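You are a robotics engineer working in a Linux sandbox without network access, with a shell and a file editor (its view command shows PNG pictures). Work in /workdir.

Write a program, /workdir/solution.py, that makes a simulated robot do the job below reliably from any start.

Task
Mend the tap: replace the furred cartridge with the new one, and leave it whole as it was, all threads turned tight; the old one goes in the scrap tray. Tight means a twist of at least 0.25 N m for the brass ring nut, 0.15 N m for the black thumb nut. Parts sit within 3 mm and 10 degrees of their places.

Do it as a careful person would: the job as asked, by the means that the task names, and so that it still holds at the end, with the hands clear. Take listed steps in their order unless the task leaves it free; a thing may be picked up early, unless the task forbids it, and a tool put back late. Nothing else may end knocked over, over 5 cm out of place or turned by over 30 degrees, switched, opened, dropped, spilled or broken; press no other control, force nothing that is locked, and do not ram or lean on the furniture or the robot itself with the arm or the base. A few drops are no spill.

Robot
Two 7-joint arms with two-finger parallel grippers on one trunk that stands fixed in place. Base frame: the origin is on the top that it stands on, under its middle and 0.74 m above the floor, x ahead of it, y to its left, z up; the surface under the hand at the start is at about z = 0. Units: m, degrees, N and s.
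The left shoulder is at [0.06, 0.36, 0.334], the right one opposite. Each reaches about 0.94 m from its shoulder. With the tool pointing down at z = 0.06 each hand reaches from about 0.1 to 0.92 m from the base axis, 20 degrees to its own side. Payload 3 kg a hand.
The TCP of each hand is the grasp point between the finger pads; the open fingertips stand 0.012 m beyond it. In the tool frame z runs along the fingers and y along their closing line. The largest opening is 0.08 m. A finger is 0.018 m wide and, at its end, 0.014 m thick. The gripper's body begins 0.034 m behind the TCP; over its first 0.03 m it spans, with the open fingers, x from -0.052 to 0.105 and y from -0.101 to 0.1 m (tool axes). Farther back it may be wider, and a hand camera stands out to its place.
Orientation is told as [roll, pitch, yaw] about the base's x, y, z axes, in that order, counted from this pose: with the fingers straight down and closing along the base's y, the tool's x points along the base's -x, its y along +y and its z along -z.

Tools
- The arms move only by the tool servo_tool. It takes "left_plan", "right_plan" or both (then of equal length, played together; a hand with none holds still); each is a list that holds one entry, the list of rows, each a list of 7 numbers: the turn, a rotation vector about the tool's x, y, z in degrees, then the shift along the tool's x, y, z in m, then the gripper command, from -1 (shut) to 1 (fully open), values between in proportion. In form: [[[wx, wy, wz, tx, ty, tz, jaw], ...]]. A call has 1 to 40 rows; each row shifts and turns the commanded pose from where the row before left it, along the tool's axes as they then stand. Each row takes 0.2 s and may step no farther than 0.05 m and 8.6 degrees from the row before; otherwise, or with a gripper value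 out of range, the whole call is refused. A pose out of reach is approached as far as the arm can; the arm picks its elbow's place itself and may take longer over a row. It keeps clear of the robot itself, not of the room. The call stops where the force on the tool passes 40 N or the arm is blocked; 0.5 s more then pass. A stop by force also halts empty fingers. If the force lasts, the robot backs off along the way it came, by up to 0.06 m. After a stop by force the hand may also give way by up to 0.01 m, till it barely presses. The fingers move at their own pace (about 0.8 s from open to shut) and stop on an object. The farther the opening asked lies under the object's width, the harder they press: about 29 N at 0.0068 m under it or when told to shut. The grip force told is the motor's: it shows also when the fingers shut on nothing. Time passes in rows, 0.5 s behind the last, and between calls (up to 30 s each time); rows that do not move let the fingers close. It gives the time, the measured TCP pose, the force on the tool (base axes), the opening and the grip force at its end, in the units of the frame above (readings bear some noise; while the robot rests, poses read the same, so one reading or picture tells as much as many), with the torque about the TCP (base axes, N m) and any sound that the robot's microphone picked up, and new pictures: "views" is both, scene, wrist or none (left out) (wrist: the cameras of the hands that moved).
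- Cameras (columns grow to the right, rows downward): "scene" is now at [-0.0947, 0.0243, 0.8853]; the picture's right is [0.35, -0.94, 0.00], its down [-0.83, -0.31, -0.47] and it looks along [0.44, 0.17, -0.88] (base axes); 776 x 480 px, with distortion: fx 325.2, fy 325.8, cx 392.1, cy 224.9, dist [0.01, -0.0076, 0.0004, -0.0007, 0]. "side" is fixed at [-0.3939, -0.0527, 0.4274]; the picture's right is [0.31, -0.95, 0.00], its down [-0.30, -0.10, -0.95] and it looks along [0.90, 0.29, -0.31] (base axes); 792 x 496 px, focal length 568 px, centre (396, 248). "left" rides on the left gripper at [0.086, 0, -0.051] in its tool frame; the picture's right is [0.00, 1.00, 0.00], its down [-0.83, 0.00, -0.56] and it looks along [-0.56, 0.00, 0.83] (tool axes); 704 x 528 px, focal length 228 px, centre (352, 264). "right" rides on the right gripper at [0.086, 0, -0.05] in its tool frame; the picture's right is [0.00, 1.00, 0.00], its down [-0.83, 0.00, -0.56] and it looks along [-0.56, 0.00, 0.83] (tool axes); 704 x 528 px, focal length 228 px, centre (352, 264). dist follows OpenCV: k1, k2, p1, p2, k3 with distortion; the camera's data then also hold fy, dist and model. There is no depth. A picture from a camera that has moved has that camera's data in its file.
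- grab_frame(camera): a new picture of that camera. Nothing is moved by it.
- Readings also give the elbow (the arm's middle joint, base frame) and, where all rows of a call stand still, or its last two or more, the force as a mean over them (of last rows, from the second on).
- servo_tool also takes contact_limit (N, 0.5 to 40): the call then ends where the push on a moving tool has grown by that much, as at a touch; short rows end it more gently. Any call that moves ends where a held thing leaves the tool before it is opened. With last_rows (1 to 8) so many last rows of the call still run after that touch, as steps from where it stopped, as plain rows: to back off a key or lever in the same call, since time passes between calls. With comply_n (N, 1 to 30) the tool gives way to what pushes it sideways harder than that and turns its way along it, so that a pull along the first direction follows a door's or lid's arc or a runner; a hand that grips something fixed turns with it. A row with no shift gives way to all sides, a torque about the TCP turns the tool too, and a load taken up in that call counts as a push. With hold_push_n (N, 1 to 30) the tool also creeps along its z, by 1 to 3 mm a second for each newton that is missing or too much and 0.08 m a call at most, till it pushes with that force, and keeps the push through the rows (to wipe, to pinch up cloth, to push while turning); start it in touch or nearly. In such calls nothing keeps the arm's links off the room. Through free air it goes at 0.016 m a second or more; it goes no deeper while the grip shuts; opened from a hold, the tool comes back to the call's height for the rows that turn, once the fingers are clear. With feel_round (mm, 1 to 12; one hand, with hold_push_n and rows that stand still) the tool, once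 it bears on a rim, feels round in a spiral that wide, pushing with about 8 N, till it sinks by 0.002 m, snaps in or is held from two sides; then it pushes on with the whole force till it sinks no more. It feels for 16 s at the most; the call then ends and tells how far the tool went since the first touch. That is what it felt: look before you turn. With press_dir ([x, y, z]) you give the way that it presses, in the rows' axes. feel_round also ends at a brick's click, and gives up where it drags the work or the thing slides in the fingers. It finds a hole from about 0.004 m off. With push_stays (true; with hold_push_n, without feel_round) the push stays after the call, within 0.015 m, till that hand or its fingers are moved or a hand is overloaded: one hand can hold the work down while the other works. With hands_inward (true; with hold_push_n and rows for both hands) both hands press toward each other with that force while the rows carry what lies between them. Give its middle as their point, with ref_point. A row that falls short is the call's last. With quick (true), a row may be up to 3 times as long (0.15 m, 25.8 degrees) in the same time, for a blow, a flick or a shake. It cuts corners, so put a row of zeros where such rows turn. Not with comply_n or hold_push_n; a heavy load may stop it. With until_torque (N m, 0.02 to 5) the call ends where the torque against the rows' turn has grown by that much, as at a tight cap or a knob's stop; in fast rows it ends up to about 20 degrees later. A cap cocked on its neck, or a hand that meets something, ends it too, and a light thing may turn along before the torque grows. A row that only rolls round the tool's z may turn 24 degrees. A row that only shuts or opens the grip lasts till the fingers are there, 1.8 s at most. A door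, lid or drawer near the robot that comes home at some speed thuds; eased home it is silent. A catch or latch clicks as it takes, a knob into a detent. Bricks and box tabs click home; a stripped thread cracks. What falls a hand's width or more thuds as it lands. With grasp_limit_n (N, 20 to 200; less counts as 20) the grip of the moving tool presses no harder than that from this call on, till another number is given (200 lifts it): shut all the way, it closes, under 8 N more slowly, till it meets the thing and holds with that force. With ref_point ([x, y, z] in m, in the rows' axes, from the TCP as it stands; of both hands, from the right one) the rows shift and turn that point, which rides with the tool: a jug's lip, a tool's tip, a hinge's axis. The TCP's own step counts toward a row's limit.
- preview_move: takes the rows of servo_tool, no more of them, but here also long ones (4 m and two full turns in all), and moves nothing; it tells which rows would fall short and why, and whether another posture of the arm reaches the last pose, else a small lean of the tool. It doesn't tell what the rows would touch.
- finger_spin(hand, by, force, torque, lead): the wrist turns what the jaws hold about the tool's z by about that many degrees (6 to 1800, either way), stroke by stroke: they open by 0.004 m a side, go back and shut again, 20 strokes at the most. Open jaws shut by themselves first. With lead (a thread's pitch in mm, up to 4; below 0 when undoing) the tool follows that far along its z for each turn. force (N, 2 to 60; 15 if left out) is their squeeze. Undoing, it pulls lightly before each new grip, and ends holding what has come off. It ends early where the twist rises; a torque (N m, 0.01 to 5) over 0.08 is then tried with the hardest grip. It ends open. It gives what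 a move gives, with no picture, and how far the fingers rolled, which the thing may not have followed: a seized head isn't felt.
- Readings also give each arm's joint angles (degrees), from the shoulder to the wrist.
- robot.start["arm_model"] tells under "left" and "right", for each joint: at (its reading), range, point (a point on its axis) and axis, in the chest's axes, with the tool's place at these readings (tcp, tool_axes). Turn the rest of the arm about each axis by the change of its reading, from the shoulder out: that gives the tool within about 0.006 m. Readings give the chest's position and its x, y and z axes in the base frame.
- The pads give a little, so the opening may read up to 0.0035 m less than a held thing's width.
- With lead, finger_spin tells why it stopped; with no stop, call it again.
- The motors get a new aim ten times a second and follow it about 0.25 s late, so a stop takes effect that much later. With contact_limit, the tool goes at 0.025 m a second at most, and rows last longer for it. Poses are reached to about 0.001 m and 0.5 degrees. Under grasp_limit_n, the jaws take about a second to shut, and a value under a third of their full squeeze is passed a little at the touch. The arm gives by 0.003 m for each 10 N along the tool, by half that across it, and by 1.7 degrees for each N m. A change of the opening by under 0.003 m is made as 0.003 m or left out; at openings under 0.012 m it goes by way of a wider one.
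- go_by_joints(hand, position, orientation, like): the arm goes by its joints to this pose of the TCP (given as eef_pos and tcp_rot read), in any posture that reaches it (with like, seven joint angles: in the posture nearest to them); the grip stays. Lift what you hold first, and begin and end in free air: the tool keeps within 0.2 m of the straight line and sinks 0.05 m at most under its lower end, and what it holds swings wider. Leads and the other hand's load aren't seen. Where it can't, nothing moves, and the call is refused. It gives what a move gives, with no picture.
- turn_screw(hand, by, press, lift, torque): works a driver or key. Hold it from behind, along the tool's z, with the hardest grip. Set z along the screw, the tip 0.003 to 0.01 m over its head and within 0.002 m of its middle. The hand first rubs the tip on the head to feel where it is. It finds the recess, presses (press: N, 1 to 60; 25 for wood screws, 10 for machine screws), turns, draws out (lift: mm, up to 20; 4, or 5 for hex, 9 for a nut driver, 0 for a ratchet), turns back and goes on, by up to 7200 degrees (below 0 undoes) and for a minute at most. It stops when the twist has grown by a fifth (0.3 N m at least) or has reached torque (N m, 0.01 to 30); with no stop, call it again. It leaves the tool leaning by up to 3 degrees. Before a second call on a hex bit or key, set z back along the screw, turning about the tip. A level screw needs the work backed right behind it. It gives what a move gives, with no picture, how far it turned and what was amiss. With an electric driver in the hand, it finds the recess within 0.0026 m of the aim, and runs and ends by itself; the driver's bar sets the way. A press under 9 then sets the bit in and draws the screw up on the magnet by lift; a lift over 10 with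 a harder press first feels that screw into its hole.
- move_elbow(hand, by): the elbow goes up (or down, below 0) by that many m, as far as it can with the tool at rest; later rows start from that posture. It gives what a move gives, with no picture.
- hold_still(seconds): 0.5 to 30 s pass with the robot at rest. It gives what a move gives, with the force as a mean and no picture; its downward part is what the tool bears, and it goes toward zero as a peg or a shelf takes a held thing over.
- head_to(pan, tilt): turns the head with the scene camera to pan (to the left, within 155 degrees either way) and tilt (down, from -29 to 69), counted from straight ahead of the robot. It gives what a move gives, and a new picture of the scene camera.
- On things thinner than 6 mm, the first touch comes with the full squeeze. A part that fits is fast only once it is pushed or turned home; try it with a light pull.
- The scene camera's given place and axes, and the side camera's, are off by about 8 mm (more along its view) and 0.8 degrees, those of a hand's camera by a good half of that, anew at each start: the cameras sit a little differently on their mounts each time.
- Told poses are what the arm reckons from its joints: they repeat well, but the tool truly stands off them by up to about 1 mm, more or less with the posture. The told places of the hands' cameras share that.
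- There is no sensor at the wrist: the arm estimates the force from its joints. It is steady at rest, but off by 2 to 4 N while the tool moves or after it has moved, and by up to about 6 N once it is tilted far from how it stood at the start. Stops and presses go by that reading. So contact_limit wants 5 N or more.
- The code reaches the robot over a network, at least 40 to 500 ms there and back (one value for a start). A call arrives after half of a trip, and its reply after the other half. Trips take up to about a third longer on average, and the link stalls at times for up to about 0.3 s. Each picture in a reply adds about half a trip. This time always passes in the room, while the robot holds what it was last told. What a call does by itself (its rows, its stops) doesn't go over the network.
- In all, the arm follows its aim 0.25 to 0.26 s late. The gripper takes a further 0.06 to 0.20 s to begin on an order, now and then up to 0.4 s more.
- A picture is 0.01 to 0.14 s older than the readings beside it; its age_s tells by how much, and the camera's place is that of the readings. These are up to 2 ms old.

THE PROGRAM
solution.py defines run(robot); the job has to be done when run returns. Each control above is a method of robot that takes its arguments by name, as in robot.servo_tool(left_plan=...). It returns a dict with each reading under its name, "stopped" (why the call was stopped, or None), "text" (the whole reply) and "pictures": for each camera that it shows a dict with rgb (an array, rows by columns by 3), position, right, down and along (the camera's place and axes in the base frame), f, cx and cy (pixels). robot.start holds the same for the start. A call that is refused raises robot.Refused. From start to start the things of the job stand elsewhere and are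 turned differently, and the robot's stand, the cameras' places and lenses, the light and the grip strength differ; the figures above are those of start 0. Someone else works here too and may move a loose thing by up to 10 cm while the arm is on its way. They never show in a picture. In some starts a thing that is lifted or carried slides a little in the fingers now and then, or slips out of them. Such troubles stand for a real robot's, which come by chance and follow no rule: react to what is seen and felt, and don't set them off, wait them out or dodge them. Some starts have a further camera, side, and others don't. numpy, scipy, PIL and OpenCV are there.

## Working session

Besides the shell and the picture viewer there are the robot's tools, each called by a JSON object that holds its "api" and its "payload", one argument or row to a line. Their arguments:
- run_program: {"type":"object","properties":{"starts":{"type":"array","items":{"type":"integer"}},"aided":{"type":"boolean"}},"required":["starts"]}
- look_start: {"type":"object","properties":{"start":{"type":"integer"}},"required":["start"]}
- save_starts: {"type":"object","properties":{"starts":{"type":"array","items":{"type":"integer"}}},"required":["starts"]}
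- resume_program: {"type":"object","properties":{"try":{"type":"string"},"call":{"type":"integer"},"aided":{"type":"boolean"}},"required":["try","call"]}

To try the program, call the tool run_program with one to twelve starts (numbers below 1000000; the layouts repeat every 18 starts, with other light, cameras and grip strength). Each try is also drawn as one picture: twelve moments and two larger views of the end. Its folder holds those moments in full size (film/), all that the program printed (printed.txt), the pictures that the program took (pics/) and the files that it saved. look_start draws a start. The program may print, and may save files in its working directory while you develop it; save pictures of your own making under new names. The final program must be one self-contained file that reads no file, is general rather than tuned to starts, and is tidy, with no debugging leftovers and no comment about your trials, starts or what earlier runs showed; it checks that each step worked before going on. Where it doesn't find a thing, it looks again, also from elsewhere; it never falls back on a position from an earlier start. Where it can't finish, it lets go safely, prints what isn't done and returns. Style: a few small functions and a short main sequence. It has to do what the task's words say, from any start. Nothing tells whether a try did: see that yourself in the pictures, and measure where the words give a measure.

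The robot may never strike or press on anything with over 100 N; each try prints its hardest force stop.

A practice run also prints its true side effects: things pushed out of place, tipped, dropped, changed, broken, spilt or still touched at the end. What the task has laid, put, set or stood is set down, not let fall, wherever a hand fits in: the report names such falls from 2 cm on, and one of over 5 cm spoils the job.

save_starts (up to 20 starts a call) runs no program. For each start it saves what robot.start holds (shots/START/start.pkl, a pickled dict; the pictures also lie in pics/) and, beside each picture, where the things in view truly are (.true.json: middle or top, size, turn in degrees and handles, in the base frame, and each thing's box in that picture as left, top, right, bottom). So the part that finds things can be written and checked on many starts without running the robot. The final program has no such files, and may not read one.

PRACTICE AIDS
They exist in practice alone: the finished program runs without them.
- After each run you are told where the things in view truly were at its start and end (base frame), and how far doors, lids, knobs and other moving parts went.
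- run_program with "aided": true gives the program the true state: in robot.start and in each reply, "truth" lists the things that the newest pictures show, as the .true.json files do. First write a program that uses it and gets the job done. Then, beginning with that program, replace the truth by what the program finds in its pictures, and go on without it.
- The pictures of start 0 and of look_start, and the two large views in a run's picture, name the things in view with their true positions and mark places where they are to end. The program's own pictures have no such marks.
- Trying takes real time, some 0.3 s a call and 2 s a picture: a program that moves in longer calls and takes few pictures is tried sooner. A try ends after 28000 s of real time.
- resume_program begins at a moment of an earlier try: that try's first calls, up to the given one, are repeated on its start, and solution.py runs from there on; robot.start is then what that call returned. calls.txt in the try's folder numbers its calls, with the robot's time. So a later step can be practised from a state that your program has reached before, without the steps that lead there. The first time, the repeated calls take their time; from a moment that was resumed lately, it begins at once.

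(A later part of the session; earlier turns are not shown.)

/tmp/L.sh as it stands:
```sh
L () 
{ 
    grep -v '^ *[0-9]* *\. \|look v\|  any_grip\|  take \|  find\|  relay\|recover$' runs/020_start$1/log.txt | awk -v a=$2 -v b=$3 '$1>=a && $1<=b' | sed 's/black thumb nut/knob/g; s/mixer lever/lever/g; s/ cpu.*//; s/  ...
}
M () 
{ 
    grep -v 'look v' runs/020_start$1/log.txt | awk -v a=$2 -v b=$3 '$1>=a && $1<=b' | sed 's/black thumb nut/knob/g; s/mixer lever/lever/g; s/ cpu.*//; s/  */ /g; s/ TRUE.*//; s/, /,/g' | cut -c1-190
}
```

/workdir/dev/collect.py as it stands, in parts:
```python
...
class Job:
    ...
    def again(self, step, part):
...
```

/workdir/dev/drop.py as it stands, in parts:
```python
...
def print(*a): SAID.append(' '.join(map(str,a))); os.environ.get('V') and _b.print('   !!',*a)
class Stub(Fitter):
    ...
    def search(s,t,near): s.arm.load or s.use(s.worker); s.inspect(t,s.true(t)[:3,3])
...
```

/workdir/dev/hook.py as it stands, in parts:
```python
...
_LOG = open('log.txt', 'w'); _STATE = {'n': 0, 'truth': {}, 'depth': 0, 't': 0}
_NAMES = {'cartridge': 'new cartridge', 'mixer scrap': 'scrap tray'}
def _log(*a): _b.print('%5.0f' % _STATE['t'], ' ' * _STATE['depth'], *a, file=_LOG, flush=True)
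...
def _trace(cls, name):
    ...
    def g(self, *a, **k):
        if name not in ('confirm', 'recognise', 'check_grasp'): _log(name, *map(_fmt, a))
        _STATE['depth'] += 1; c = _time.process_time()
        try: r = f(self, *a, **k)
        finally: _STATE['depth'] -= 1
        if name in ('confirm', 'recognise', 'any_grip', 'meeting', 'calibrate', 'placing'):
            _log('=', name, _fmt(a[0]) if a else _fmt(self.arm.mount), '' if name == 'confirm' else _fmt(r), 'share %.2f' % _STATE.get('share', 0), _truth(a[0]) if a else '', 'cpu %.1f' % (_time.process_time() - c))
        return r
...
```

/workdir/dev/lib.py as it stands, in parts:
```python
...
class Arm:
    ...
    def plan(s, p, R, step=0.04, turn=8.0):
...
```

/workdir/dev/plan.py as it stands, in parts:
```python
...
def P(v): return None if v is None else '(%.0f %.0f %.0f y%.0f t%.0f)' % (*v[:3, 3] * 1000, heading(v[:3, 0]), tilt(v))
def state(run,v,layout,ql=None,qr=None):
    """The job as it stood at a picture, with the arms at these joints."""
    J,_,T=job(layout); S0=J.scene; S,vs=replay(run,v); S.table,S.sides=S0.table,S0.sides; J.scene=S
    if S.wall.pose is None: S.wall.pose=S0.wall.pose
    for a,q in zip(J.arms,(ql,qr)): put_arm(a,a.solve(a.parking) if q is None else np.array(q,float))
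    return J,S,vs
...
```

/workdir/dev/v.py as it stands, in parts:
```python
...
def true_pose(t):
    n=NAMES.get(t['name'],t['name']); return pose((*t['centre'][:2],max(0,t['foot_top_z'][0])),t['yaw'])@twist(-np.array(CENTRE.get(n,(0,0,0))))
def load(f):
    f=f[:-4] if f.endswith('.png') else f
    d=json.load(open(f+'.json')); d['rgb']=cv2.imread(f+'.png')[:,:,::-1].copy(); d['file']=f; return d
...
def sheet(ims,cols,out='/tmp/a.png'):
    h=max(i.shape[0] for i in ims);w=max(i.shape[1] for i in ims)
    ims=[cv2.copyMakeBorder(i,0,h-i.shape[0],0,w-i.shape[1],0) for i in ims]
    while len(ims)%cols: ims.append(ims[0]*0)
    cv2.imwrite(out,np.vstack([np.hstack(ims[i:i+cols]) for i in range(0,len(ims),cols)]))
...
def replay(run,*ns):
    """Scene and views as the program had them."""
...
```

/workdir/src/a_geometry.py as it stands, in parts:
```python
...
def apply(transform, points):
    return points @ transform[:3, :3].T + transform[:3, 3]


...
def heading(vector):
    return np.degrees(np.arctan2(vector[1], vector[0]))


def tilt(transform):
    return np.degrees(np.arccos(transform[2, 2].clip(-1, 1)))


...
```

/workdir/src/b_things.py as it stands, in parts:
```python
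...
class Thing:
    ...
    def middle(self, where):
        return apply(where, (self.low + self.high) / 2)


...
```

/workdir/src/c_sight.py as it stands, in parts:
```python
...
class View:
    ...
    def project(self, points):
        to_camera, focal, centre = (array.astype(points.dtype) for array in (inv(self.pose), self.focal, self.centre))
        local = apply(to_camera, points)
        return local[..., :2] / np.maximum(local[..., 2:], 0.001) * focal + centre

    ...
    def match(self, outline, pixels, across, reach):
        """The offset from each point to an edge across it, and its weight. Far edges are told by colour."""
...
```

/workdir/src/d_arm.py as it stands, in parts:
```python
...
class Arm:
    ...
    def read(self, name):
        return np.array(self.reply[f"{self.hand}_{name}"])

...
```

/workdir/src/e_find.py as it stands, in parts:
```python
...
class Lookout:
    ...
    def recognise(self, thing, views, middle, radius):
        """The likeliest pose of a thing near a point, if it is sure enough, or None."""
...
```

```bash
cd /workdir && cat dev/plan.py && echo ------ && cat dev/sim.py && echo ------ && cat dev/drop.py; ls runs | tail -30
```

```text
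import sys; sys.path.insert(0,'/workdir')
exec(open('/workdir/dev/v.py').read())
for f in ('d_arm','e_find','f_job'): exec(compile(open(f'/workdir/src/{f}.py').read(),f,'exec'))
class R:
    class Refused(Exception): pass
def job(n):
    s,T=start(n); r=R(); r.start=s; J=Fitter(r); S=J.scene
    k=T['black thumb nut']; S.place_tap(pose((*k['centre'][:2],0),k['yaw']),S.parts[:5])
    S.tray.pose=true_pose(T['scrap tray']); S.leaflet.pose=pose((*T['leaflet']['centre'][:2],0),T['leaflet']['yaw']); S.new.pose=true_pose(T['new cartridge'])
    J.arm=J.worker=J.arms[k['centre'][1]<0]
    t=grid(S.tap.pose[:3,3],.8,.02); l=apply(inv(S.tap.pose),t)
    S.map_table(t,(abs(l[:,0])<.7)&(l[:,1]>-.36)&(l[:,1]<.49)&(KDTree(S.obstacles()[:,:2]).query(t[:,:2])[0]>.015))
    return J,S,T
def P(v): return None if v is None else '(%.0f %.0f %.0f y%.0f t%.0f)' % (*v[:3, 3] * 1000, heading(v[:3, 0]), tilt(v))
def state(run,v,layout,ql=None,qr=None):
    """The job as it stood at a picture, with the arms at these joints."""
    J,_,T=job(layout); S0=J.scene; S,vs=replay(run,v); S.table,S.sides=S0.table,S0.sides; J.scene=S
    if S.wall.pose is None: S.wall.pose=S0.wall.pose
    for a,q in zip(J.arms,(ql,qr)): put_arm(a,a.solve(a.parking) if q is None else np.array(q,float))
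    return J,S,vs
def put_arm(a,q,gap=None):
    t=a.forward(q)[0]; a.reply=dict(a.reply); h=a.hand
    a.reply[h+'_joint angles']=q; a.reply[h+'_eef_pos']=t[:3,3]; a.reply[h+'_tcp_rot']=Rotation.from_matrix((t@DOWN)[:3,:3]).as_euler('xyz',degrees=True)
    if gap is not None: a.reply[h+'_finger_gap']=gap
------
"""Kinematic stand-in with flat-coloured pictures: finds exceptions and dead ends. sim.py first last [p_slip] [p_move]"""
import os; os.environ['OMP_NUM_THREADS']=os.environ['OPENBLAS_NUM_THREADS']='1'
exec(open('/workdir/dev/plan.py').read()); cv2.setNumThreads(1)
import traceback
def rgb(c,dark=0):
    a,b,g=np.add(COLOURS[c][0],(.55,-.19,4.3)); g-=dark; return np.exp([g+a,g,g+b])-12
class Fake:
    class Refused(Exception): pass
    def __init__(s,n,p_slip,p_move):
        s.rng=np.random.default_rng(n); s.J,s.S,s.T=job(n%18); s.start=s.J.robot.start; s.t=0; s.p_slip,s.p_move=p_slip,p_move
        s.A={a.hand:a for a in s.J.arms}; s.q={h:a.read('joint angles') for h,a in s.A.items()}; s.gap={h:.08 for h in s.A}
        s.held={h:None for h in s.A}; s.due={h:1e9 for h in s.A}; s.notes=[]; s.worst=1; s.tight=set(); s.screwed={s.S.knob,s.S.ring}
        s.moves=sorted(s.rng.uniform(60,600,s.rng.poisson(p_move))); s.shut={h:False for h in s.A}
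        s.walls=[block(x,y,(0,29),'yellow') for x,y in (((-60,-58),(-50,50)),((58,60),(-50,50)),((-60,60),(-50,-48)),((-60,60),(48,50)))]+[block((-60,60),(-50,50),(0,4),'yellow')]
    def note(s,*a): s.notes.append('%.0f '%s.t+' '.join(map(str,a))); print('SIM',*a)
    def tool(s,h): return s.A[h].forward(s.q[h])[0]
    def reply(s,stopped=None):
        r={'t':s.t,'stopped':stopped,'text':'','pictures':{}}
        for h in s.A:
            t=s.tool(h); r.update({h+'_joint angles':s.q[h].tolist(),h+'_eef_pos':t[:3,3].tolist(),h+'_finger_gap':s.gap[h],h+'_contact_force':[0,0,0],
              h+'_tcp_rot':Rotation.from_matrix((t@DOWN)[:3,:3]).as_euler('xyz',degrees=True).tolist()})
        return r
    def free(s,p,w):
        b=apply(w,p.points); ok=KDTree(s.S.obstacles(p)).query(b+.004*Z)[0].min()>.003 and s.S.from_edge(b).min()>0
        for t in s.S.things:
            if t is not p and t.pose is not None and t not in (s.S.wall,s.S.tray):
                l=apply(inv(t.pose),b+.001*Z); ok&=not any(((l@o.planes[:,:3].T+o.planes[:,3]).max(1)<0).any() for o in t.solids)
        return ok
    def land(s,p,scatter):
        if s.S.on_tap(p.pose) and (not scatter or p.pose[2,3]<.16):
            p.pose=pose((*s.S.tap.pose[:2,3],p.seat+p.bears*(p not in s.screwed and p is not s.S.cover)),heading(p.pose[:3,0])); return
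        if not scatter:
            tip=32 if p.high[2]>.05 else 52; way=0 if tilt(p.pose)<tip else 180 if tilt(p.pose)>128 else 90
            z=p.pose[:3,2]; w=pose(p.pose[:3,3],heading(p.pose[:3,0]),roll=way) if way!=90 else pose(p.pose[:3,3],heading(z),90)@pose(yaw=heading(p.pose[2,:2]*(-1,-1))if p is s.S.lever else 0)
            p.pose=raised(p.resting(w),s.S.floor(p.middle(w))); return
        for k in range(999):
            at=np.r_[p.pose[:2,3]+s.rng.normal(0,.03+k*.002,2),0]; w=twist(at)@pose(yaw=s.rng.uniform(0,360))@p.rests[s.rng.integers(len(p.rests)) if s.rng.random()<.4 else 0]
            if p not in (s.S.old,s.S.new) and s.rng.random()<.3: w=twist(at)@p.resting(pose(roll=180))
            w=raised(w,s.S.floor(p.middle(w)))
            if s.free(p,w): p.pose=w; return
    def tick(s,h,dt):
        s.t+=dt; a=s.A[h]
        for g,x in s.held.items():
            if x: x[0].pose=s.tool(g)@x[1]
        held=[x[0] for x in s.held.values() if x]
        if s.moves and s.t>s.moves[0]:
            loose=[p for p in s.S.parts+[s.S.tray] if p not in held and not s.S.on_tap(p.pose) and not (p in s.S.parts and s.S.in_tray(p)) and not (p is s.S.tray and s.S.in_tray(s.S.old))]
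            s.moves.pop(0)
            for k in range(50*bool(loose)):
                p=loose[s.rng.integers(len(loose))]; w=twist(pose(yaw=s.rng.uniform(0,360))[:3,0]*s.rng.uniform(.05,.1))@p.pose
                if s.free(p,w) and s.S.floor(w[:3,3])==s.S.floor(p.pose[:3,3]) and min(apart(w,s.tool(g)) for g in s.A)>.05: p.pose=w; s.note('moved',p.name,P(inv(s.S.tap.pose)@w)); break
        a.load=None; c=a.clearance(s.q[h],s.S.obstacles(*held,*[p for p in s.S.parts if apart(p.pose,s.tool(h))<.075],*[s.S.tap]*int(apart(raised(s.S.tap.pose,.13),s.tool(h))<.04)),s.gap[h])
        if c<=0 and s.worst>0: s.note('TOUCH',h,P(s.tool(h)),c)
        s.worst=c
        if s.held[h] and s.t>s.due[h]:
            p=s.held[h][0]; s.held[h]=None; s.gap[h]=0.; was=P(p.pose); s.land(p,bottom(p.pose,p.corners)>.02); s.note('slip',p.name,was,'->',P(inv(s.S.tap.pose)@p.pose)); return 'the thing left the tool'
    def between(s,h):
        best=None
        for p in s.S.parts:
            l=apply(inv(s.tool(h))@p.pose,np.concatenate([o.skin for o in p.solids])); l=l[(abs(l[:,0])<.009)&(l[:,2]<.012)&(l[:,2]>-.02)&(abs(l[:,1])<s.gap[h]/2+.001)]
            if len(l) and not (s.S.on_tap(p.pose) and s.S.stack()[0] is not p) and (best is None or np.ptp(l[:,1])>best[1]): best=p,np.ptp(l[:,1]),(l[:,1].max()+l[:,1].min())/2
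        return best
    def jaws(s,h,want):
        if want<s.gap[h]-1e-4 and not s.held[h]:
            b=s.between(h); s.gap[h]=want
            if b and b[1]>want:
                if not s.S.on_tap(b[0].pose): b[0].pose=twist(-b[2]*s.tool(h)[:3,1])@b[0].pose
                s.held[h]=b[0],inv(s.tool(h))@b[0].pose; s.gap[h]=b[1]; s.due[h]=s.t+s.rng.uniform(3,11) if s.rng.random()<s.p_slip and b[0] not in s.screwed else 1e9
        elif want>s.gap[h]+1e-4:
            s.gap[h]=want; x,s.held[h]=s.held[h],None
            if x and not any(y and y[0] is x[0] for y in s.held.values()):
                if not s.S.on_tap(x[0].pose) and bottom(x[0].pose,x[0].corners)>.025: s.note('FALL',x[0].name,P(x[0].pose))
                s.land(x[0],False)
    def servo_tool(s,left_plan=None,right_plan=None,contact_limit=None,**o):
        h='left' if left_plan else 'right'; T=s.tool(h); s.t+=.8
        for row in (left_plan or right_plan)[0]:
            if norm(row[3:6])>.05 or norm(row[:3])>8.6: raise s.Refused('row')
            was,T=T,T@twist(row[3:6],np.radians(row[:3])); stop=None
            if x:=s.held[h]:
                w=T@x[1]; p=x[0]; low=w[2,3]-p.seat-p.bears*bool(p.pitch) if s.S.on_tap(w) else bottom(w,p.corners)-s.S.floor(p.middle(w))
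                if low<-1e-4 and T[2,3]<was[2,3]-1e-5: T=raised(T,min(-low,was[2,3]-T[2,3])); stop='touch'
                if p in s.screwed and T[2,3]>was[2,3]+.001: s.note('PULLED',p.name); return s.reply('force')
            elif s.gap[h]<.003 and 'press_dir' in o:
                d=(T-was)[:3,3]*(1,1,0)
                for p in s.S.parts:
                    if norm(d)>1e-4 and not s.S.on_tap(p.pose) and box_distance(apply(inv(T)@p.pose,p.points),(-.01,-.015,-.03),(.01,.015,.012))<.005:
                        n=p.pose[:3,2]@d/norm(d)
                        if p.high[2]<.05 and abs(n)>.6: p.pose=twist(.025*d/norm(d))@pose(p.pose[:3,3],heading(p.pose[:3,0]),roll=180*(n>0)); s.land(p,False); o.pop('press_dir',0)
                        else: p.pose=twist(d)@p.pose; s.land(p,False)
            q=s.A[h].refine(s.q[h],T)
            if q is None or (s.A[h].room(q)<0).any(): s.note('SHORT',h,P(T)); return s.reply()
            s.q[h]=q; stop=s.tick(h,.2) or stop; s.jaws(h,(row[6]+1)*.04)
            if stop: return s.reply(stop)
        return s.reply()
    def go_by_joints(s,hand,position,orientation,like):
        for q in np.linspace(s.q[hand],like,7)[1:]:
            s.q[hand]=q
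            if stop:=s.tick(hand,.4): return s.reply(stop)
        return s.reply()
    def finger_spin(s,hand,by,**o):
        s.t+=20; s.held[hand]=None; b=s.between(hand)
        if not b: return s.reply('the jaws hold nothing')
        p=b[0]; s.gap[hand]=b[1]+.008
        if by>0: s.screwed.add(p); s.tight.add(p); p.pose=s.S.seat(p); return s.reply('torque asked')
        s.screwed.discard(p); s.tight.discard(p); p.pose=raised(s.S.seat(p),p.bears); s.q[hand]=s.A[hand].refine(s.q[hand],raised(s.tool(hand),max(0,p.seat+p.bears+p.hold-s.tool(hand)[2,3]))); s.jaws(hand,0); return s.reply('come off')
    def head_to(s,**o): s.note('head_to'); return {'pictures':s.start['pictures']}
    def grab_frame(s,camera):
        s.t+=.7; T=s.tool(camera); C=np.eye(4); C[:3]=np.transpose([(0,1,0),(-.829,0,-.559),(-.559,0,.829),(.086,0,-.051)]); C=T@C
        u,v=np.meshgrid(np.arange(704.),np.arange(528.)); rays=np.stack([(u-351.5)/228,(v-263.5)/228,u*0+1],-1)@C[:3,:3].T; eye=C[:3,3]
        depth=np.where(rays[...,2]<-1e-3,-eye[2]/np.minimum(rays[...,2],-1e-3),99); l=apply(inv(s.S.tap.pose),eye+rays*depth[...,None])
        im=np.where(((abs(l[...,0])<.7)&(l[...,1]>-.36)&(l[...,1]<.49))[...,None],rgb('table'),(60,70,60))
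        items=[(o,t.pose) for t in s.S.things if t is not s.S.wall for o in (s.walls if t is s.S.tray else t.solids)]+[(o,T) for o in gripper(s.gap[camera])]
        for o,w in items:
            c=apply(inv(C)@w,o.corners)
            if c[:,2].max()<.01: continue
            px=c[:,:2]/np.maximum(c[:,2:],.002)*228+(351.5,263.5); x0,y0=(px.min(0)-1).clip(0,(704,528)).astype(int); x1,y1=(px.max(0)+2).clip(0,(704,528)).astype(int)
            if x1<=x0 or y1<=y0: continue
            n=o.planes[:,:3]@w[:3,:3].T; room=-(o.planes[:,:3]@apply(inv(w),eye)+o.planes[:,3]); rate=(rays[y0:y1,x0:x1]@n.T).astype(np.float32)+1e-9; k=room.astype(np.float32)/rate
            ent=np.where(rate<0,k,0); face=ent.argmax(-1); d=ent.max(-1); hit=(d<np.where(rate>0,k,9).min(-1))&(d<depth[y0:y1,x0:x1])&(d>0)
            col=np.array([rgb(o.colour,.25*(1-f[2])) if o.colour and (o.colour!='chrome' or f[2]>.5) else rgb('table',.7+.3*f[2]) for f in n])
            im[y0:y1,x0:x1][hit]=col[face[hit]]; depth[y0:y1,x0:x1][hit]=d[hit]
        im=cv2.GaussianBlur(im.clip(0,255).astype(np.uint8),(0,0),.6)
        return {'pictures':{camera:dict(rgb=im,position=eye,right=C[:3,0],down=C[:3,1],along=C[:3,2],f=228,cx=352,cy=264)}}
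    def verdict(s):
        S=s.S; bad=[p.name for p in S.parts if p is not S.old and (apart(p.pose,S.seat(p))>.003 or p.sides and turned(p.pose,S.seat(p))>10)]+['loose']*(s.tight!={S.knob,S.ring})+['scrap']*(not S.in_tray(S.old))
        return 'OK' if not bad else 'FAILED %s'%bad
if __name__=='__main__':
    A=sys.argv; os.makedirs('/tmp/sim',exist_ok=True); os.chdir('/tmp/sim'); out=sys.stdout
    exec(open('/workdir/dev/hook.py').read().replace("cv2.imwrite(name + '.png'","os.environ.get('PICS') and cv2.imwrite(name + '.png'").replace("_b.print('%.0f' % _STATE['t'], *a, flush=True); ","_SAID.append('%.0f '%_STATE['t']+' '.join(map(str,a))); "))
    for n in range(int(A[1]),int(A[2])+1):
        os.makedirs(f'/tmp/sim/{n}',exist_ok=True); os.chdir(f'/tmp/sim/{n}'); _LOG=open('log.txt','w'); _STATE['n']=0; _SAID=[]; c=time.process_time()
        F=Fake(n,*[float(x) for x in (A[3:]+[0,0])[:2]])
        try: run(F); v=F.verdict()
        except Exception: v='CRASH '+traceback.format_exc()[-700:]
        odd=v!='OK' or any(w in x for x in F.notes for w in ('TOUCH','FALL','SHORT','PULLED'))
        _b.print(n,v,'t %.0f cpu %.0f'%(F.t,time.process_time()-c),'events',len(F.notes),*(['\n    '+x[:130] for x in _SAID[-7:]] if odd else []),flush=True)
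------
"""Dropped-part practice with true poses for sight. drop.py first last [sigma] ; V=1 logs"""
exec(open('/workdir/dev/sim.py').read().replace("if __name__=='__main__':","if 0:"))
from collections import Counter
import builtins as _b
A=sys.argv; sigma=float((A[3:]+[.09])[0]); C=Counter(); SAID=[]
def print(*a): SAID.append(' '.join(map(str,a))); os.environ.get('V') and _b.print('   !!',*a)
class Stub(Fitter):
    def true(s,t): return s.scene.tidied(t,s.robot.S.things[s.scene.things.index(t)].pose.copy())
    def look(s): return None
    def calibrate(s): s.arm.calibrated=True
    def check_grasp(s): pass
    def confirm(s,t): w=s.true(t); t.pose=w if apart(w,t.pose)<.015 and turned(w,t.pose)<20 else None; return t.pose is not None
    def inspect(s,t,at): t.pose=None; s.look_around(at,at[2]+max(.12,t.high[2]+.07)); t.pose=s.true(t); return True
    def search(s,t,near): s.arm.load or s.use(s.worker); s.inspect(t,s.true(t)[:3,3])
if os.environ.get('V'):
    def tr(n):
        f=getattr(Stub,n)
        def g(s,*a):
            r=f(s,*a); _b.print('  ',n,s.arm.hand,[P(x.pose) if isinstance(x,Thing) else '' for x in a],P(r) if isinstance(r,np.ndarray) else (r[0].hand,P(r[1]),r[2]) if n=='any_grip' and r else bool(r)); return r
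        setattr(Stub,n,g)
    for n in 'any_grip drag placing meeting inspect'.split(): tr(n)
def diagnose(J,p):
    c=Counter(); best=-1; PA={a:J.obstacles(a,p) for a in J.arms}; pts=PA[J.worker]
    for g,w in p.grips():
        r=J.worker.hand_clearance(g,pts,opening(w)); c['all']+=1; best=max(best,r)
        c['narrow']+=J.worker.hand_clearance(g,pts,w+.008)>.001
        if r>.001:
            c['hand']+=1; c['land']+=bool(landings(p,inv(g)@p.pose))
            for a in J.arms:
                q=a.solve(g); pa=PA[a]
                if q is not None:
                    c[a.hand[0]+'ik']+=1; c[a.hand[0]+'clr']+=a.clearance(q,pa,opening(w))>.001; c[a.hand[0]+'hov']+=a.solve(hover(g)) is not None; c[a.hand[0]+'ok']+=a.cost(g,pa,opening(w),.001)<9
    for g in J.touches(p):
        if J.worker.hand_clearance(g,J.obstacles(J.worker,p) if 0 else pts,0)>.002:
            c['touch']+=1
            for a in J.arms: c['t'+a.hand[0]]+=a.cost(g,PA[a],0,.002)<9
    c['ways']=len(J.ways_out(p))
    _b.print('    ',{k:int(v) for k,v in c.items()},'best %.4f'%best)
for n in (range(int(A[1]),int(A[2])+1) if A[2]!='-' else map(int,A[1].split(','))):
    F=Fake(n,0,0); rng=F.rng; J=Stub(F); S=J.scene; W=F.S; F.screwed={W.ring}; S.table,S.sides=W.table,W.sides
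    k=int(rng.choice(6,p=[.2,.25,.2,.2,.05,.1])); a=J.arm=J.worker=J.arms[F.J.worker.hand=='right']
    for t,w in zip(S.things,W.things): t.pose=w.pose
    for arm in J.arms: arm.choose_parking((0.62,0.56,0.5),S.obstacles()); F.q[arm.hand]=arm.solve(arm.parking); arm.calibrated=True
    for p in S.parts[:min(k,4)]:
        g=J.square_grip(p,p.pose); grasp=inv(g)@p.pose; p.pose=None; p.pose=S.tidied(p,J.placing(a,p,grasp)@grasp)
    if k==5: S.old.pose=raised(S.tray.pose,.004)
    for t,w in zip(S.things,W.things): w.pose=t.pose
    if k>=3: F.screwed=set()
    F.q[a.hand]=a.solve(pose(S.tap.pose[:3,3]+.24*Z,heading(S.tap.pose[:3,3]-a.shoulder))@DOWN)
    for arm in J.arms: arm.reply=F.reply()
    p,w=S.parts[k],W.parts[k]; w.pose=None
    while True:
        at=S.tap.pose[:3,3]+np.r_[rng.normal(0,sigma,2),0]; way=rng.choice([0,90,180],p=[.3,.7,0] if k>3 else [.5,.2,.3])
        rests=[r for r in p.rests if abs(tilt(r)-way)<20]; t=twist(at)@pose(yaw=rng.uniform(0,360))@rests[rng.integers(len(rests))]; t=raised(t,W.floor(p.middle(t)))
        if F.free(w,t): break
    w.pose=t; p.pose=J.true(p); os.environ.get('D') and diagnose(J,p); SAID.clear(); c=time.process_time()
    try: J.attempt(J.scrap if k==4 else J.fit_on,p); v='OK' if (W.in_tray(w) if k==4 else apart(w.pose,W.seat(w))<.003) else 'WRONG'
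    except GiveUp as e: v=str(e)[:22]
    except Exception: v='CRASH '+traceback.format_exc()[-500:]
    odd=[x[:70] for x in F.notes if x.split()[1] in ('TOUCH','FALL','SHORT','PULLED')]; C[v[:12]+'*'*bool(odd)]+=1
    if v!='OK' or odd: _b.print(n,a.hand[0],p.name,P(inv(S.tap.pose)@t),'->',P(inv(S.tap.pose)@w.pose),v,'cpu %.0f'%(time.process_time()-c),odd[:1],[x[14:40] for x in SAID[-1:]],flush=True)
_b.print(dict(C))
018_start102
018_start103
018_start104
018_start105
018_start106
018_start107
018_start112
018_start113
018_start114
018_start115
019_start120
019_start121
019_start122
019_start123
019_start124
019_start125
019_start126
019_start127
019_start128
019_start129
019_start130
019_start131
020_start0
020_start11
020_start13
020_start16
020_start3
020_start4
020_start7
020_start8
```

```bash
cd /workdir && source /tmp/L.sh; for n in 3 8 11; do echo "== $n"; grep -n -i "force\|blocked" runs/020_start$n/log.txt | grep -v "come off\|torque asked" | sed 's/  */ /g; s/, /,/g' | cut -c1-230 | head -5; done; echo; L 8 780 1300 | head -70
```

```text
== 3
77: 224 . r creep (218.9 -28.4 14.4 y36 t0) gap 24.2 F [-0.8,-0.2,1.3] q [64,20,0,158,-3,1,-149] stopped in row 19 (right hand): the force on the tool changed by as much as was asked; the 
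85: 240 . r creep (210.3 -29.5 29.6 y180 t0) gap 0.0 F [-0.6,0.5,1.2] q [65,16,0,160,-3,4,68] stopped in row 19 (right hand): the force on the tool passed its limit at 40 N (the readin 
260: 542 . r creep (370.0 -146.3 31.7 y-72 t50) gap 0.0 F [-0.6,0.1,1.8] q [56,27,-5,138,-47,57,-17] stopped in row 25 (right hand): the force on the tool changed by as much as was asked; the 
== 8
82: 232 . r creep (192.6 -5.4 15.0 y-0 t0) gap 23.6 F [-0.2,0.3,0.7] q [69,20,0,156,1,3,-111] stopped in row 19 (right hand): the force on the tool changed by as much as was asked; the 
90: 242 . r creep (202.2 -8.9 29.5 y-18 t0) gap 0.0 F [-1.1,0.4,5.5] q [67,17,0,157,-4,6,-91] stopped in row 18 (right hand): the force on the tool changed by as much as was asked; the 
159: 357 . r creep (391.8 -545.7 17.0 y54 t30) gap 23.2 F [-1.5,-1.0,2.8] q [-40,21,6,148,72,29,22] stopped in row 23 (right hand): the force on the tool changed by as much as was asked; the 
190: 407 . r creep (389.4 -548.3 15.1 y-126 t25) gap 23.2 F [-2.1,-0.2,0.4] q [-39,21,7,149,70,24,-154] stopped in row 23 (right hand): the force on the tool passed its limit at 40 N (the readin 
288: 552 . r creep (392.9 -544.8 64.4 y-162 t20) gap 8.4 F [-0.2,0.7,0.9] q [-20,13,-6,148,-22,36,-24] stopped in row 22 (right hand): the force on the tool changed by as much as was asked; the 
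== 11
73: 250 . l creep (416.2 466.3 15.2 y-162 t0) gap 23.3 F [0.1,0.3,-0.1] q [-17,20,0,158,1,2,1] stopped in row 19 (left hand): the force on the tool changed by as much as was asked; the 
81: 262 . l creep (406.3 465.8 29.1 y180 t0) gap 0.0 F [0.0,-0.8,0.6] q [-15,16,-1,160,2,4,-18] stopped in row 19 (left hand): the force on the tool passed its limit at 40 N (the reading 
193: 456 . l creep (435.8 447.4 62.5 y-144 t0) gap 8.5 F [1.4,1.1,0.2] q [-13,11,0,158,0,11,23] stopped in row 19 (left hand): the force on the tool changed by as much as was asked; the 
229: 515 . l creep (435.9 447.7 62.4 y-144 t0) gap 8.5 F [0.0,0.9,1.4] q [-13,11,0,158,-2,11,24] stopped in row 19 (left hand): the force on the tool changed by as much as was asked; the 
269: 573 . l creep (435.5 447.4 62.4 y-144 t0) gap 8.5 F [1.9,0.5,1.3] q [-13,11,0,158,0,11,23] stopped in row 19 (left hand): the force on the tool changed by as much as was asked; the 

 784 inspect lever@(562.1 -556.2 0.1 y-109 t0) [578, -585, 11]
 795 = recognise lever (586.6 -557.0 0.1 y-108 t0) share 0.68 TRUE [0.577, -0.585, 0.011] z[0.0, 0.021] y-108.0 t0
 817 = confirm lever@(586.1 -557.0 0.1 y-109 t0) share 0.72 TRUE [0.577, -0.585, 0.011] z[0.0, 0.021] y-108.0 t0
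 834 !!! DROPPED lever
 836 search lever [345, -135, 190]
 847 inspect lever [428, -36, 21]
 871 = recognise lever (405.0 -27.8 19.0 y159 t90) share 0.64 TRUE [0.373, -0.026, 0.015] z[-0.011, 0.041] y158.0 t90
 871 take_off lever@(405.0 -27.8 19.0 y159 t90)
 871 drag lever@(405.0 -27.8 19.0 y159 t90)
 904 inspect lever@(405.0 -27.8 19.0 y159 t90) [397, -36, 15]
 921 = recognise lever (396.2 -23.2 19.0 y158 t90) share 0.61 TRUE [0.364, -0.021, 0.015] z[-0.011, 0.041] y157.0 t90
 921 drag lever@(396.2 -23.2 19.0 y158 t90)
 958 inspect lever@(396.2 -23.2 19.0 y158 t90) [290, 8, 15]
 968 = recognise lever (324.1 6.5 19.0 y158 t89) share 0.64 TRUE [0.292, 0.009, 0.015] z[-0.011, 0.041] y158.0 t90
 968 drag lever@(324.1 6.5 19.0 y158 t89)
 1006 inspect lever@(324.1 6.5 19.0 y158 t89) [311, 54, 15]
 1020 = recognise lever (343.6 52.4 19.0 y159 t88) share 0.62 TRUE [0.312, 0.055, 0.015] z[-0.011, 0.041] y158.0 t90
 1020 drag lever@(343.6 52.4 19.0 y159 t88)
 1060 inspect lever@(343.6 52.4 19.0 y159 t88) [321, 77, 15]
 1083 = recognise lever (345.5 53.4 19.0 y154 t90) share 0.63 TRUE [0.314, 0.059, 0.015] z[-0.011, 0.04] y153.0 t90
 1083 drag lever@(345.5 53.4 19.0 y154 t90)
 1133 inspect lever@(345.5 53.4 19.0 y154 t90) [326, 136, 15]
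 1151 = recognise lever (359.1 133.0 19.0 y154 t90) share 0.65 TRUE [0.327, 0.138, 0.015] z[-0.011, 0.041] y153.0 t90
 1151 drag lever@(359.1 133.0 19.0 y154 t90)
 1202 inspect lever@(359.1 133.0 19.0 y154 t90) [350, 182, 15]
 1223 = recognise lever (359.4 132.4 19.0 y151 t90) share 0.62 TRUE [0.329, 0.139, 0.015] z[-0.011, 0.04] y150.0 t90
 1223 !!! GAVE UP the lever can't be stood upright
```

```bash
cd /workdir && source /tmp/L.sh; for n in 7 13 4; do echo "== $n"; t=$(grep -m1 "refused" runs/020_start$n/log.txt | awk '{print $1}'); M $n $((t-14)) $((t+6)) | cut -c1-260 | head -22; grep -m1 refused runs/020_start$n/printed.txt | cut -c1-500; done
```

```text
== 7
 532 . l joints (277.7 228.4 279.4 y-131 t0) gap 79.9 F [-0.2,-0.9,-1.0] q [32,-56,0,172,0,64,80] like [31,-56,0,172,0,64,80] 
 532 = recognise knob (157.9 308.3 0.0 y-135 t0) share 0.67
 532 take_off knob@(157.9 308.3 0.0 y-135 t0)
 532 relay knob@(157.9 308.3 0.0 y-135 t0)
 532 take knob@(157.9 308.3 0.0 y-135 t0)
 532 any_grip knob@(157.9 308.3 0.0 y-135 t0) None
 532 = any_grip knob@(157.9 308.3 0.0 y-135 t0) [right (157.9 308.3 16.7 y-25 t155) 0.024] share 0.67
 541 . l joints (378.7 347.1 459.1 y-142 t0) gap 79.9 F [0.9,-1.9,-0.8] q [2,-44,0,139,0,85,40] like [3,-44,0,139,0,85,40] 
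 543 . l joints (364.1 511.4 620.3 y-154 t0) gap 79.9 F [0.8,0.0,-1.4] q [-25,-32,-1,106,0,106,0] like [-26,-32,0,107,0,105,0] 
 544 . r rows (254.0 -80.9 620.2 y-125 t0) gap 45.4 F [-1.7,0.8,2.4] q [55,-32,0,106,0,105,0] 
 546 . r joints (255.6 169.7 432.7 y-68 t17) gap 45.4 F [-1.1,2.3,1.6] q [65,0,0,104,17,77,-53] like [64,0,0,105,17,76,-53] 
 546 . r joints (255.6 169.7 432.7 y-68 t17) gap 45.4 F [-1.1,2.3,1.6] q [65,0,0,104,17,77,-53] like [73,32,0,103,35,47,-106] 
 546 !!! Trying again: a move was refused (it found no way there; nothing moved).
 546 recover
 547 . r rows (255.9 169.4 432.7 y-68 t17) gap 67.3 F [-1.0,-0.5,0.5] q [65,0,0,105,18,76,-53] 
 548 . r rows (268.4 163.8 477.4 y-68 t17) gap 67.3 F [-1.3,1.2,1.1] q [63,0,-1,98,17,83,-53] 
 548 take_off knob@(157.9 308.3 0.0 y-135 t0)
 548 relay knob@(157.9 308.3 0.0 y-135 t0)
 548 take knob@(157.9 308.3 0.0 y-135 t0)
 548 any_grip knob@(157.9 308.3 0.0 y-135 t0) None
 548 = any_grip knob@(157.9 308.3 0.0 y-135 t0) [right (157.9 308.3 16.7 y-25 t155) 0.024] share 0.67
 550 . r rows (268.1 163.9 477.3 y-68 t17) gap 46.3 F [-0.4,1.4,2.3] q [63,0,-1,98,17,83,-53] 
546 Trying again: a move was refused (it found no way there; nothing moved).
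== 13
 1067 . r creep (376.2 -318.6 15.9 y-142 t20) gap 59.7 F [-1.7,-1.0,-1.1] q [18,18,-5,154,137,14,-160] 
 1068 . r rows (375.7 -318.6 16.9 y-142 t20) gap 59.7 F [-1.3,0.1,-1.5] q [18,18,-5,154,136,15,-160] 
 1069 . r rows (376.4 -319.7 16.5 y-141 t20) gap 59.7 F [-1.8,0.0,-0.1] q [18,18,-5,154,136,14,-160] 
 1070 . r rows (375.7 -318.4 16.3 y-142 t21) gap 59.7 F [-2.2,-0.5,-1.9] q [18,18,-6,154,138,15,-161] 
 1070 . r rows (376.8 -319.2 16.2 y-142 t20) gap 59.7 F [-2.0,0.8,-2.9] q [18,18,-5,154,136,14,-160] 
 1072 . r rows (376.7 -319.2 16.1 y-142 t20) gap 37.4 F [-1.8,0.1,-2.6] q [18,18,-5,154,136,14,-160] 
 1075 . r rows (348.5 -340.6 112.4 y-142 t20) gap 37.4 F [-0.8,-0.5,-5.4] q [16,-10,0,172,95,7,-116] 
 1075 meeting
 1075 = meeting (4.2 -0.7 -7.7 y-0 t0) [(300.0 -145.3 250.0 y30 t105) (0.0 -0.0 14.0 y-0 t180)] share 0.62 
 1075 hand_over (300.0 -145.3 250.0 y30 t105) (0.0 -0.0 14.0 y-0 t180)
 1080 . r rows (349.9 -339.2 240.1 y-142 t20) gap 37.4 F [-1.4,-0.7,-3.0] q [49,-28,-44,151,164,-33,-200] 
 1080 . r joints (349.9 -339.2 240.1 y-142 t20) gap 37.4 F [-1.4,-0.7,-3.0] q [49,-28,-44,151,164,-33,-200] like [6,-31,0,169,74,84,84] 
 1080 !!! Trying again: a move was refused (it found no way there; nothing moved).
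 1080 recover
 1081 . r rows (349.2 -340.1 240.6 y-142 t20) gap 37.4 F [-2.1,0.1,-2.8] q [49,-28,-44,152,164,-33,-200] 
 1081 put
 1083 . r joints (422.4 -507.2 233.7 y-136 t35) gap 37.4 F [-3.0,0.4,-4.0] q [22,-20,-31,156,118,-13,-171] like [19,-19,-30,154,123,-12,-178] 
 1083 . r joints (422.4 -507.2 233.7 y-136 t35) gap 37.4 F [-3.0,0.4,-4.0] q [22,-20,-31,156,118,-13,-171] like [-10,-11,-15,157,83,9,-155] 
 1083 !!! Trying again: a move was refused (it found no way there; nothing moved).
 1083 recover
 1085 . r rows (388.8 -500.3 281.3 y-136 t35) gap 37.4 F [-1.4,0.7,-5.4] q [32,-37,-37,156,122,-29,-179] 
 1085 put
1080 Trying again: a move was refused (it found no way there; nothing moved).
== 4
 899 . r rows (156.4 225.1 16.2 y109 t54) gap 0.0 F [-8.6,8.1,4.2] q [77,38,0,121,136,37,18] 
 902 . r rows (193.7 122.9 92.3 y108 t55) gap 0.0 F [-1.0,0.1,-0.9] q [69,18,-1,142,127,41,20] 
 903 . r rows (193.8 122.9 92.4 y108 t55) gap 79.7 F [-0.8,-0.2,-0.9] q [69,18,-1,142,127,41,20] 
 903 find knob@(120.2 277.0 17.0 y-135 t180) [156,242,8]
 903 inspect knob@(120.2 277.0 17.0 y-135 t180) [156,242,8]
 905 . r rows (193.5 123.1 150.7 y108 t55) gap 79.7 F [-1.8,0.4,0.6] q [69,8,0,145,121,37,28] 
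 907 . r joints (180.8 171.7 152.8 y137 t45) gap 79.7 F [-0.7,-2.6,-0.4] q [70,14,1,133,80,39,46] like [72,14,-1,133,81,39,46] 
 909 . r joints (193.1 204.2 147.6 y158 t26) gap 79.7 F [0.0,-1.0,0.4] q [72,20,0,122,40,41,63] like [73,20,0,122,40,41,63] 
 909 . r joints (193.1 204.2 147.6 y158 t26) gap 79.7 F [0.0,-1.0,0.4] q [72,20,0,122,40,41,63] like [74,27,0,110,0,43,80] 
 909 !!! Trying again: a move was refused (it found no way there; nothing moved).
 909 recover
 910 . r rows (193.2 204.2 147.8 y158 t26) gap 79.7 F [0.0,-1.0,0.4] q [72,20,0,122,40,41,63] 
 912 . r rows (220.5 190.1 210.5 y158 t26) gap 79.7 F [0.5,-1.5,-0.9] q [70,13,-2,122,36,49,66] 
 912 search knob [193,204,148]
 914 . r joints (239.0 -71.5 620.4 y-122 t0) gap 79.7 F [2.1,0.9,0.0] q [58,-32,0,107,0,105,0] like [58,-32,0,107,0,105,0] 
909 Trying again: a move was refused (it found no way there; nothing moved).
```

```bash
cd /workdir && ls runs | cut -d_ -f1 | uniq -c | tr '\n' ' '; echo; for r in $(ls runs | cut -d_ -f1 | uniq); do n=$(cat runs/${r}_*/log.txt 2>/dev/null | grep -c "= recognise.*TRUE"); m=$(cat runs/${r}_*/log.txt 2>/dev/null | grep -c "= recognise"); echo -n "$r:$n/$m "; done; echo; grep -n "recognise new\|inspect new" runs/020_start0/log.txt | cut -c1-200; python3 -c "
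import json;d=json.load(open('runs/020_start0/v050.json'));print(d['truth'][:3])"; du -sh runs; df -h /workdir | tail -1
```

```text
      1 002       1 003       1 004       1 005       1 006       1 007       1 008       1 009       1 010       1 011       4 012       6 013       2 014      12 015       2 016       2 017      12 018      12 019       8 020 
002:0/0 003:0/0 004:0/0 005:0/0 006:0/0 007:0/0 008:0/0 009:0/0 010:0/0 011:0/0 012:0/0 013:0/0 014:0/0 015:0/0 016:8/10 017:14/16 018:0/72 019:0/81 020:149/157 
43:   70    inspect new cartridge [409, 371, 0]
50:   84     = recognise new cartridge (408.4 371.4 0.0 y165 t0) share 0.52 TRUE [0.409, 0.372, 0.04] z[0.0, 0.079] y160.0 t0 cpu 11.8
252:  495        inspect new cartridge@(507.7 398.5 -0.4 y162 t0) [508, 400, 39]
259:  505         = recognise new cartridge (507.8 399.6 0.0 y-12 t0) share 0.52 TRUE [0.508, 0.4, 0.04] z[0.0, 0.079] y162.0 t0 cpu 10.3
[{'name': 'cartridge', 'centre': [0.508, 0.4, 0.04], 'size': [0.035, 0.038, 0.079], 'yaw': 162.0, 'tilt': 0, 'foot_top_z': [0.0, 0.079]}, {'name': 'mixer lever', 'centre': [0.353, 0.226, 0.139], 'size': [0.099, 0.038, 0.021], 'yaw': -135.0, 'tilt': 0, 'foot_top_z': [0.129, 0.15]}, {'name': 'chrome cover', 'centre': [0.375, 0.247, 0.112], 'size': [0.055, 0.055, 0.028], 'yaw': -135.0, 'tilt': 0, 'foot_top_z': [0.098, 0.126]}]
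3.0G	runs
/dev/vda        252G  4.5G   77G   6% /
```

```bash
cd /workdir && cat > dev/bench.py <<'EOF'
"""Every close look of the aided runs, recognised again. bench.py [name-part] [jobs]"""
import os; os.environ['OMP_NUM_THREADS']=os.environ['OPENBLAS_NUM_THREADS']='1'
exec(open('/workdir/dev/plan.py').read()); cv2.setNumThreads(1)
import re
def events(pattern='0[12]*'):
    out=[]
    for f in sorted(glob.glob(f'/workdir/runs/{pattern}/log.txt')):
        run=f.split('/')[-2]; cur=None
        for l in open(f):
            if m:=re.match(r' *(\d+) +inspect ([a-z ]+?)(@\(.*\))? \[(.*)\]',l): cur=dict(run=run,t=int(m[1]),name=m[2],at=np.array(eval(m[4]))/1000,vs=[])
            elif cur and (m:=re.search(r'look v(\d+)',l)): cur['vs'].append(int(m[1]))
            elif cur and '= recognise' in l:
                cur['said']=re.sub(r' TRUE.*| cpu.*','',l.split(cur['name'])[1]).strip()
                if cur['vs'] and os.path.exists(f'/workdir/runs/{run}/v{cur["vs"][0]:03d}.json'): out.append(cur)
                cur=None
    return out
def setup(e):
    n=int(e['run'].split('start')[1])%18; J,S,_=state(e['run'],e['vs'][0],n); S,vs=replay(e['run'],*e['vs']); S.table,S.sides=J.scene.table,J.scene.sides; J.scene=S
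    thing=[t for t in S.things if t.name==e['name']][0]; thing.pose=None
    T=[t for v in vs for t in v.d['truth'] if {'cartridge':'new cartridge','mixer scrap':'scrap tray'}.get(t['name'],t['name'])==e['name']]
    return J,S,vs,thing,(T[0] if T else None)
def judge(thing,w,T,at):
    if T is None: return 'ok-none' if w is None else 'FALSE?'
    c=np.array(T.get('centre') or T['top']); far=norm((c-at)[:2])>0.02+thing.size/2
    if w is None: return 'ok-far' if far else 'MISS'
    d=norm((thing.middle(w)-c)[:2]); dy=(heading(w[:3,0])-T['yaw']+180)%360-180
    if d>0.003: return 'OFF%.0f'%(d*1000)
    if abs(tilt(w)-T.get('tilt',0))>12: return 'TILT'
    if getattr(thing,'sides',0) and T['tilt']<5 and abs(dy)>7: return 'YAW%.0f'%dy
    return 'ok'
if __name__=='__main__':
    from multiprocessing import Pool
    from collections import Counter
    _lk=likeliest; SHARE=[0]
    def likeliest(*a,**k): r=_lk(*a,**k); SHARE[0]=r[1]; return r
    def one(e):
        J,S,vs,thing,T=setup(e)
        if not any(v.d['truth'] for v in vs): return None
        c=time.process_time(); w=J.recognise(thing,vs,e['at'],0.02+thing.size/2)
        return e,judge(thing,w,T,e['at']),P(w),SHARE[0],T and (T.get('centre'),T.get('yaw'),T.get('tilt')),time.process_time()-c
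    E=[e for e in events(os.environ.get('RUNS','0[12]*')) if sys.argv[1] in e['name'] and json.load(open(f'/workdir/runs/{e["run"]}/v{e["vs"][0]:03d}.json'))['truth']]
    with Pool(2) as p: R_=[r for r in p.map(one,E,1) if r]
    for e,v,w,s,T,c in R_:
        if not v.startswith('ok') or os.environ.get('ALL'): print(e['run'],e['t'],e['vs'],e['name'][:5],v,w,'%.2f'%s,T)
    for n in sorted({r[0]['name'] for r in R_}):
        rs=[r for r in R_ if r[0]['name']==n]; print(n,dict(Counter(re.sub(r'[-\d]+$','',r[1]) for r in rs)),'ok shares',np.percentile([r[3] for r in rs if r[1]=='ok'] or [0],[0,10,50]).round(2),'none',np.max([r[3] for r in rs if r[1].startswith('ok-')] or [0]).round(2),'cpu %.1f'%np.mean([r[5] for r in rs]))
EOF
time python3 dev/bench.py "" 2>&1 | tail -50
```

```text
Still running in the background as job /tmp/bash_jobs.1000/2bfd0128a435 (pid 3298).
```

```bash
cat /tmp/bash_jobs.1000/2bfd0128a435/stdout /tmp/bash_jobs.1000/2bfd0128a435/stderr | cut -c1-200
```

```text
017_start3 70 [16, 17, 18] new c OFF4 (424 -127 0 y173 t0) 0.59 ([0.423, -0.129, 0.04], -19.0, 0)
020_start0 70 [16, 17, 18] new c YAW-179 (408 371 0 y-19 t0) 0.51 ([0.409, 0.372, 0.04], 160.0, 0)
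020_start0 447 [40, 41, 42] black OFF733 (380 219 30 y90 t90) 0.45 ([0.098, 0.904, -0.731], 127.0, 180)
020_start0 495 [44, 45, 46] new c YAW-172 (508 400 0 y-10 t0) 0.52 ([0.508, 0.4, 0.04], 162.0, 0)
020_start0 531 [50, 51, 52] black OFF733 (385 220 31 y-69 t91) 0.44 ([0.098, 0.904, -0.731], 127.0, 180)
020_start0 566 [56, 57, 58] black OFF730 (375 229 35 y-135 t180) 0.50 ([0.098, 0.904, -0.731], 127.0, 180)
020_start0 601 [62, 63, 64] black OFF732 (379 219 30 y-84 t90) 0.46 ([0.098, 0.904, -0.731], 127.0, 180)
020_start0 636 [68, 69, 70] black OFF733 (382 219 30 y118 t90) 0.45 ([0.098, 0.904, -0.731], 127.0, 180)
020_start0 670 [74, 75, 76] black OFF732 (380 219 31 y-81 t91) 0.46 ([0.098, 0.904, -0.731], 127.0, 180)
020_start0 703 [80, 81, 82] black OFF733 (383 220 30 y-78 t91) 0.47 ([0.098, 0.904, -0.731], 127.0, 180)
020_start0 738 [86, 87, 88] black OFF732 (380 219 30 y-80 t91) 0.46 ([0.098, 0.904, -0.731], 127.0, 180)
020_start0 770 [92, 93, 94] black OFF733 (381 219 30 y-91 t90) 0.46 ([0.098, 0.904, -0.731], 127.0, 180)
020_start0 800 [98, 99, 100] black OFF732 (381 219 30 y-77 t91) 0.45 ([0.098, 0.904, -0.731], 127.0, 180)
020_start0 832 [104, 105, 106] black OFF732 (378 219 31 y-84 t93) 0.45 ([0.098, 0.904, -0.731], 127.0, 180)
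020_start11 399 [40, 41, 42] black OFF595 (385 261 18 y-135 t0) 0.43 ([-0.163, 0.492, -0.731], -42.0, 0)
020_start16 88 [16, 17, 18] new c OFF3 (339 377 0 y-139 t0) 0.47 ([0.341, 0.376, 0.04], 54.0, 0)
020_start16 439 [35, 36, 37] black TILT (489 358 0 y-135 t0) 0.49 ([0.489, 0.358, 0.009], -93.0, 180)
020_start4 762 [67, 68, 69] black TILT (120 278 0 y-135 t0) 0.66 ([0.121, 0.278, 0.009], -67.0, 180)
020_start4 926 [79, 80, 81] black TILT (120 278 0 y-135 t0) 0.63 ([0.121, 0.278, 0.009], -66.0, 180)
020_start4 1007 [85, 86, 87] black TILT (119 281 0 y-135 t0) 0.62 ([0.12, 0.28, 0.009], -69.0, 180)
020_start4 1168 [100, 101, 102] black TILT (119 281 0 y-135 t0) 0.63 ([0.12, 0.28, 0.009], -69.0, 180)
020_start4 1352 [115, 116, 117] black TILT (119 281 0 y-135 t0) 0.62 ([0.12, 0.28, 0.009], -69.0, 180)
020_start4 1530 [130, 131, 132] black TILT (119 281 0 y-135 t0) 0.63 ([0.12, 0.28, 0.009], -69.0, 180)
black thumb nut {'ok-far': 18, 'ok': 59, 'OFF': 12, 'TILT': 7} ok shares [0.47 0.51 0.62] none 0.33 cpu 5.6
brass ring nut {'ok': 1} ok shares [0.71 0.71 0.71] none 0 cpu 10.3
chrome cover {'ok': 2} ok shares [0.6  0.61 0.62] none 0 cpu 11.0
mixer lever {'ok': 16} ok shares [0.52 0.56 0.63] none 0 cpu 21.0
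new cartridge {'ok': 22, 'OFF': 2, 'YAW': 2} ok shares [0.55 0.57 0.58] none 0 cpu 12.9
scrap tray {'ok': 12} ok shares [0.62 0.63 0.67] none 0 cpu 2.8

real	17m33.929s
user	34m8.707s
sys	0m4.448s
```

```bash
cd /workdir && cat > /tmp/k.py <<'EOF'
exec(open('/workdir/dev/bench.py').read().replace("if __name__=='__main__':","if 0:"))
ims=[]
for run,vs_ in (('017_start3',[16,17,18]),('020_start0',[16,17,18]),('020_start0',[44,45,46]),('020_start16',[16,17,18])):
    S,vs=replay(run,*vs_); T=[t for v in vs for t in v.d['truth'] if t['name']=='cartridge'][0]; w=true_pose(T)
    for v in vs:
        c=v.project(apply(w,np.array([[0,0,.035]])))[0]; k=v.project(apply(w,np.array([[0,-.02,.02]])))[0]
        im=cv2.imread(v.d['file']+'.png'); x,y=int(c[0])-55,int(c[1])-55; x=max(x,0);y=max(y,0)
        im=cv2.resize(im[y:y+110,x:x+110],None,fx=3,fy=3,interpolation=cv2.INTER_CUBIC); cv2.circle(im,(int((k[0]-x+.5)*3),int((k[1]-y+.5)*3)),2,(0,255,0),-1); ims.append(im)
sheet([ims[i*3+j] for j in range(3) for i in range(4)],4)
EOF
python3 /tmp/k.py
```

```text
(no output)
```

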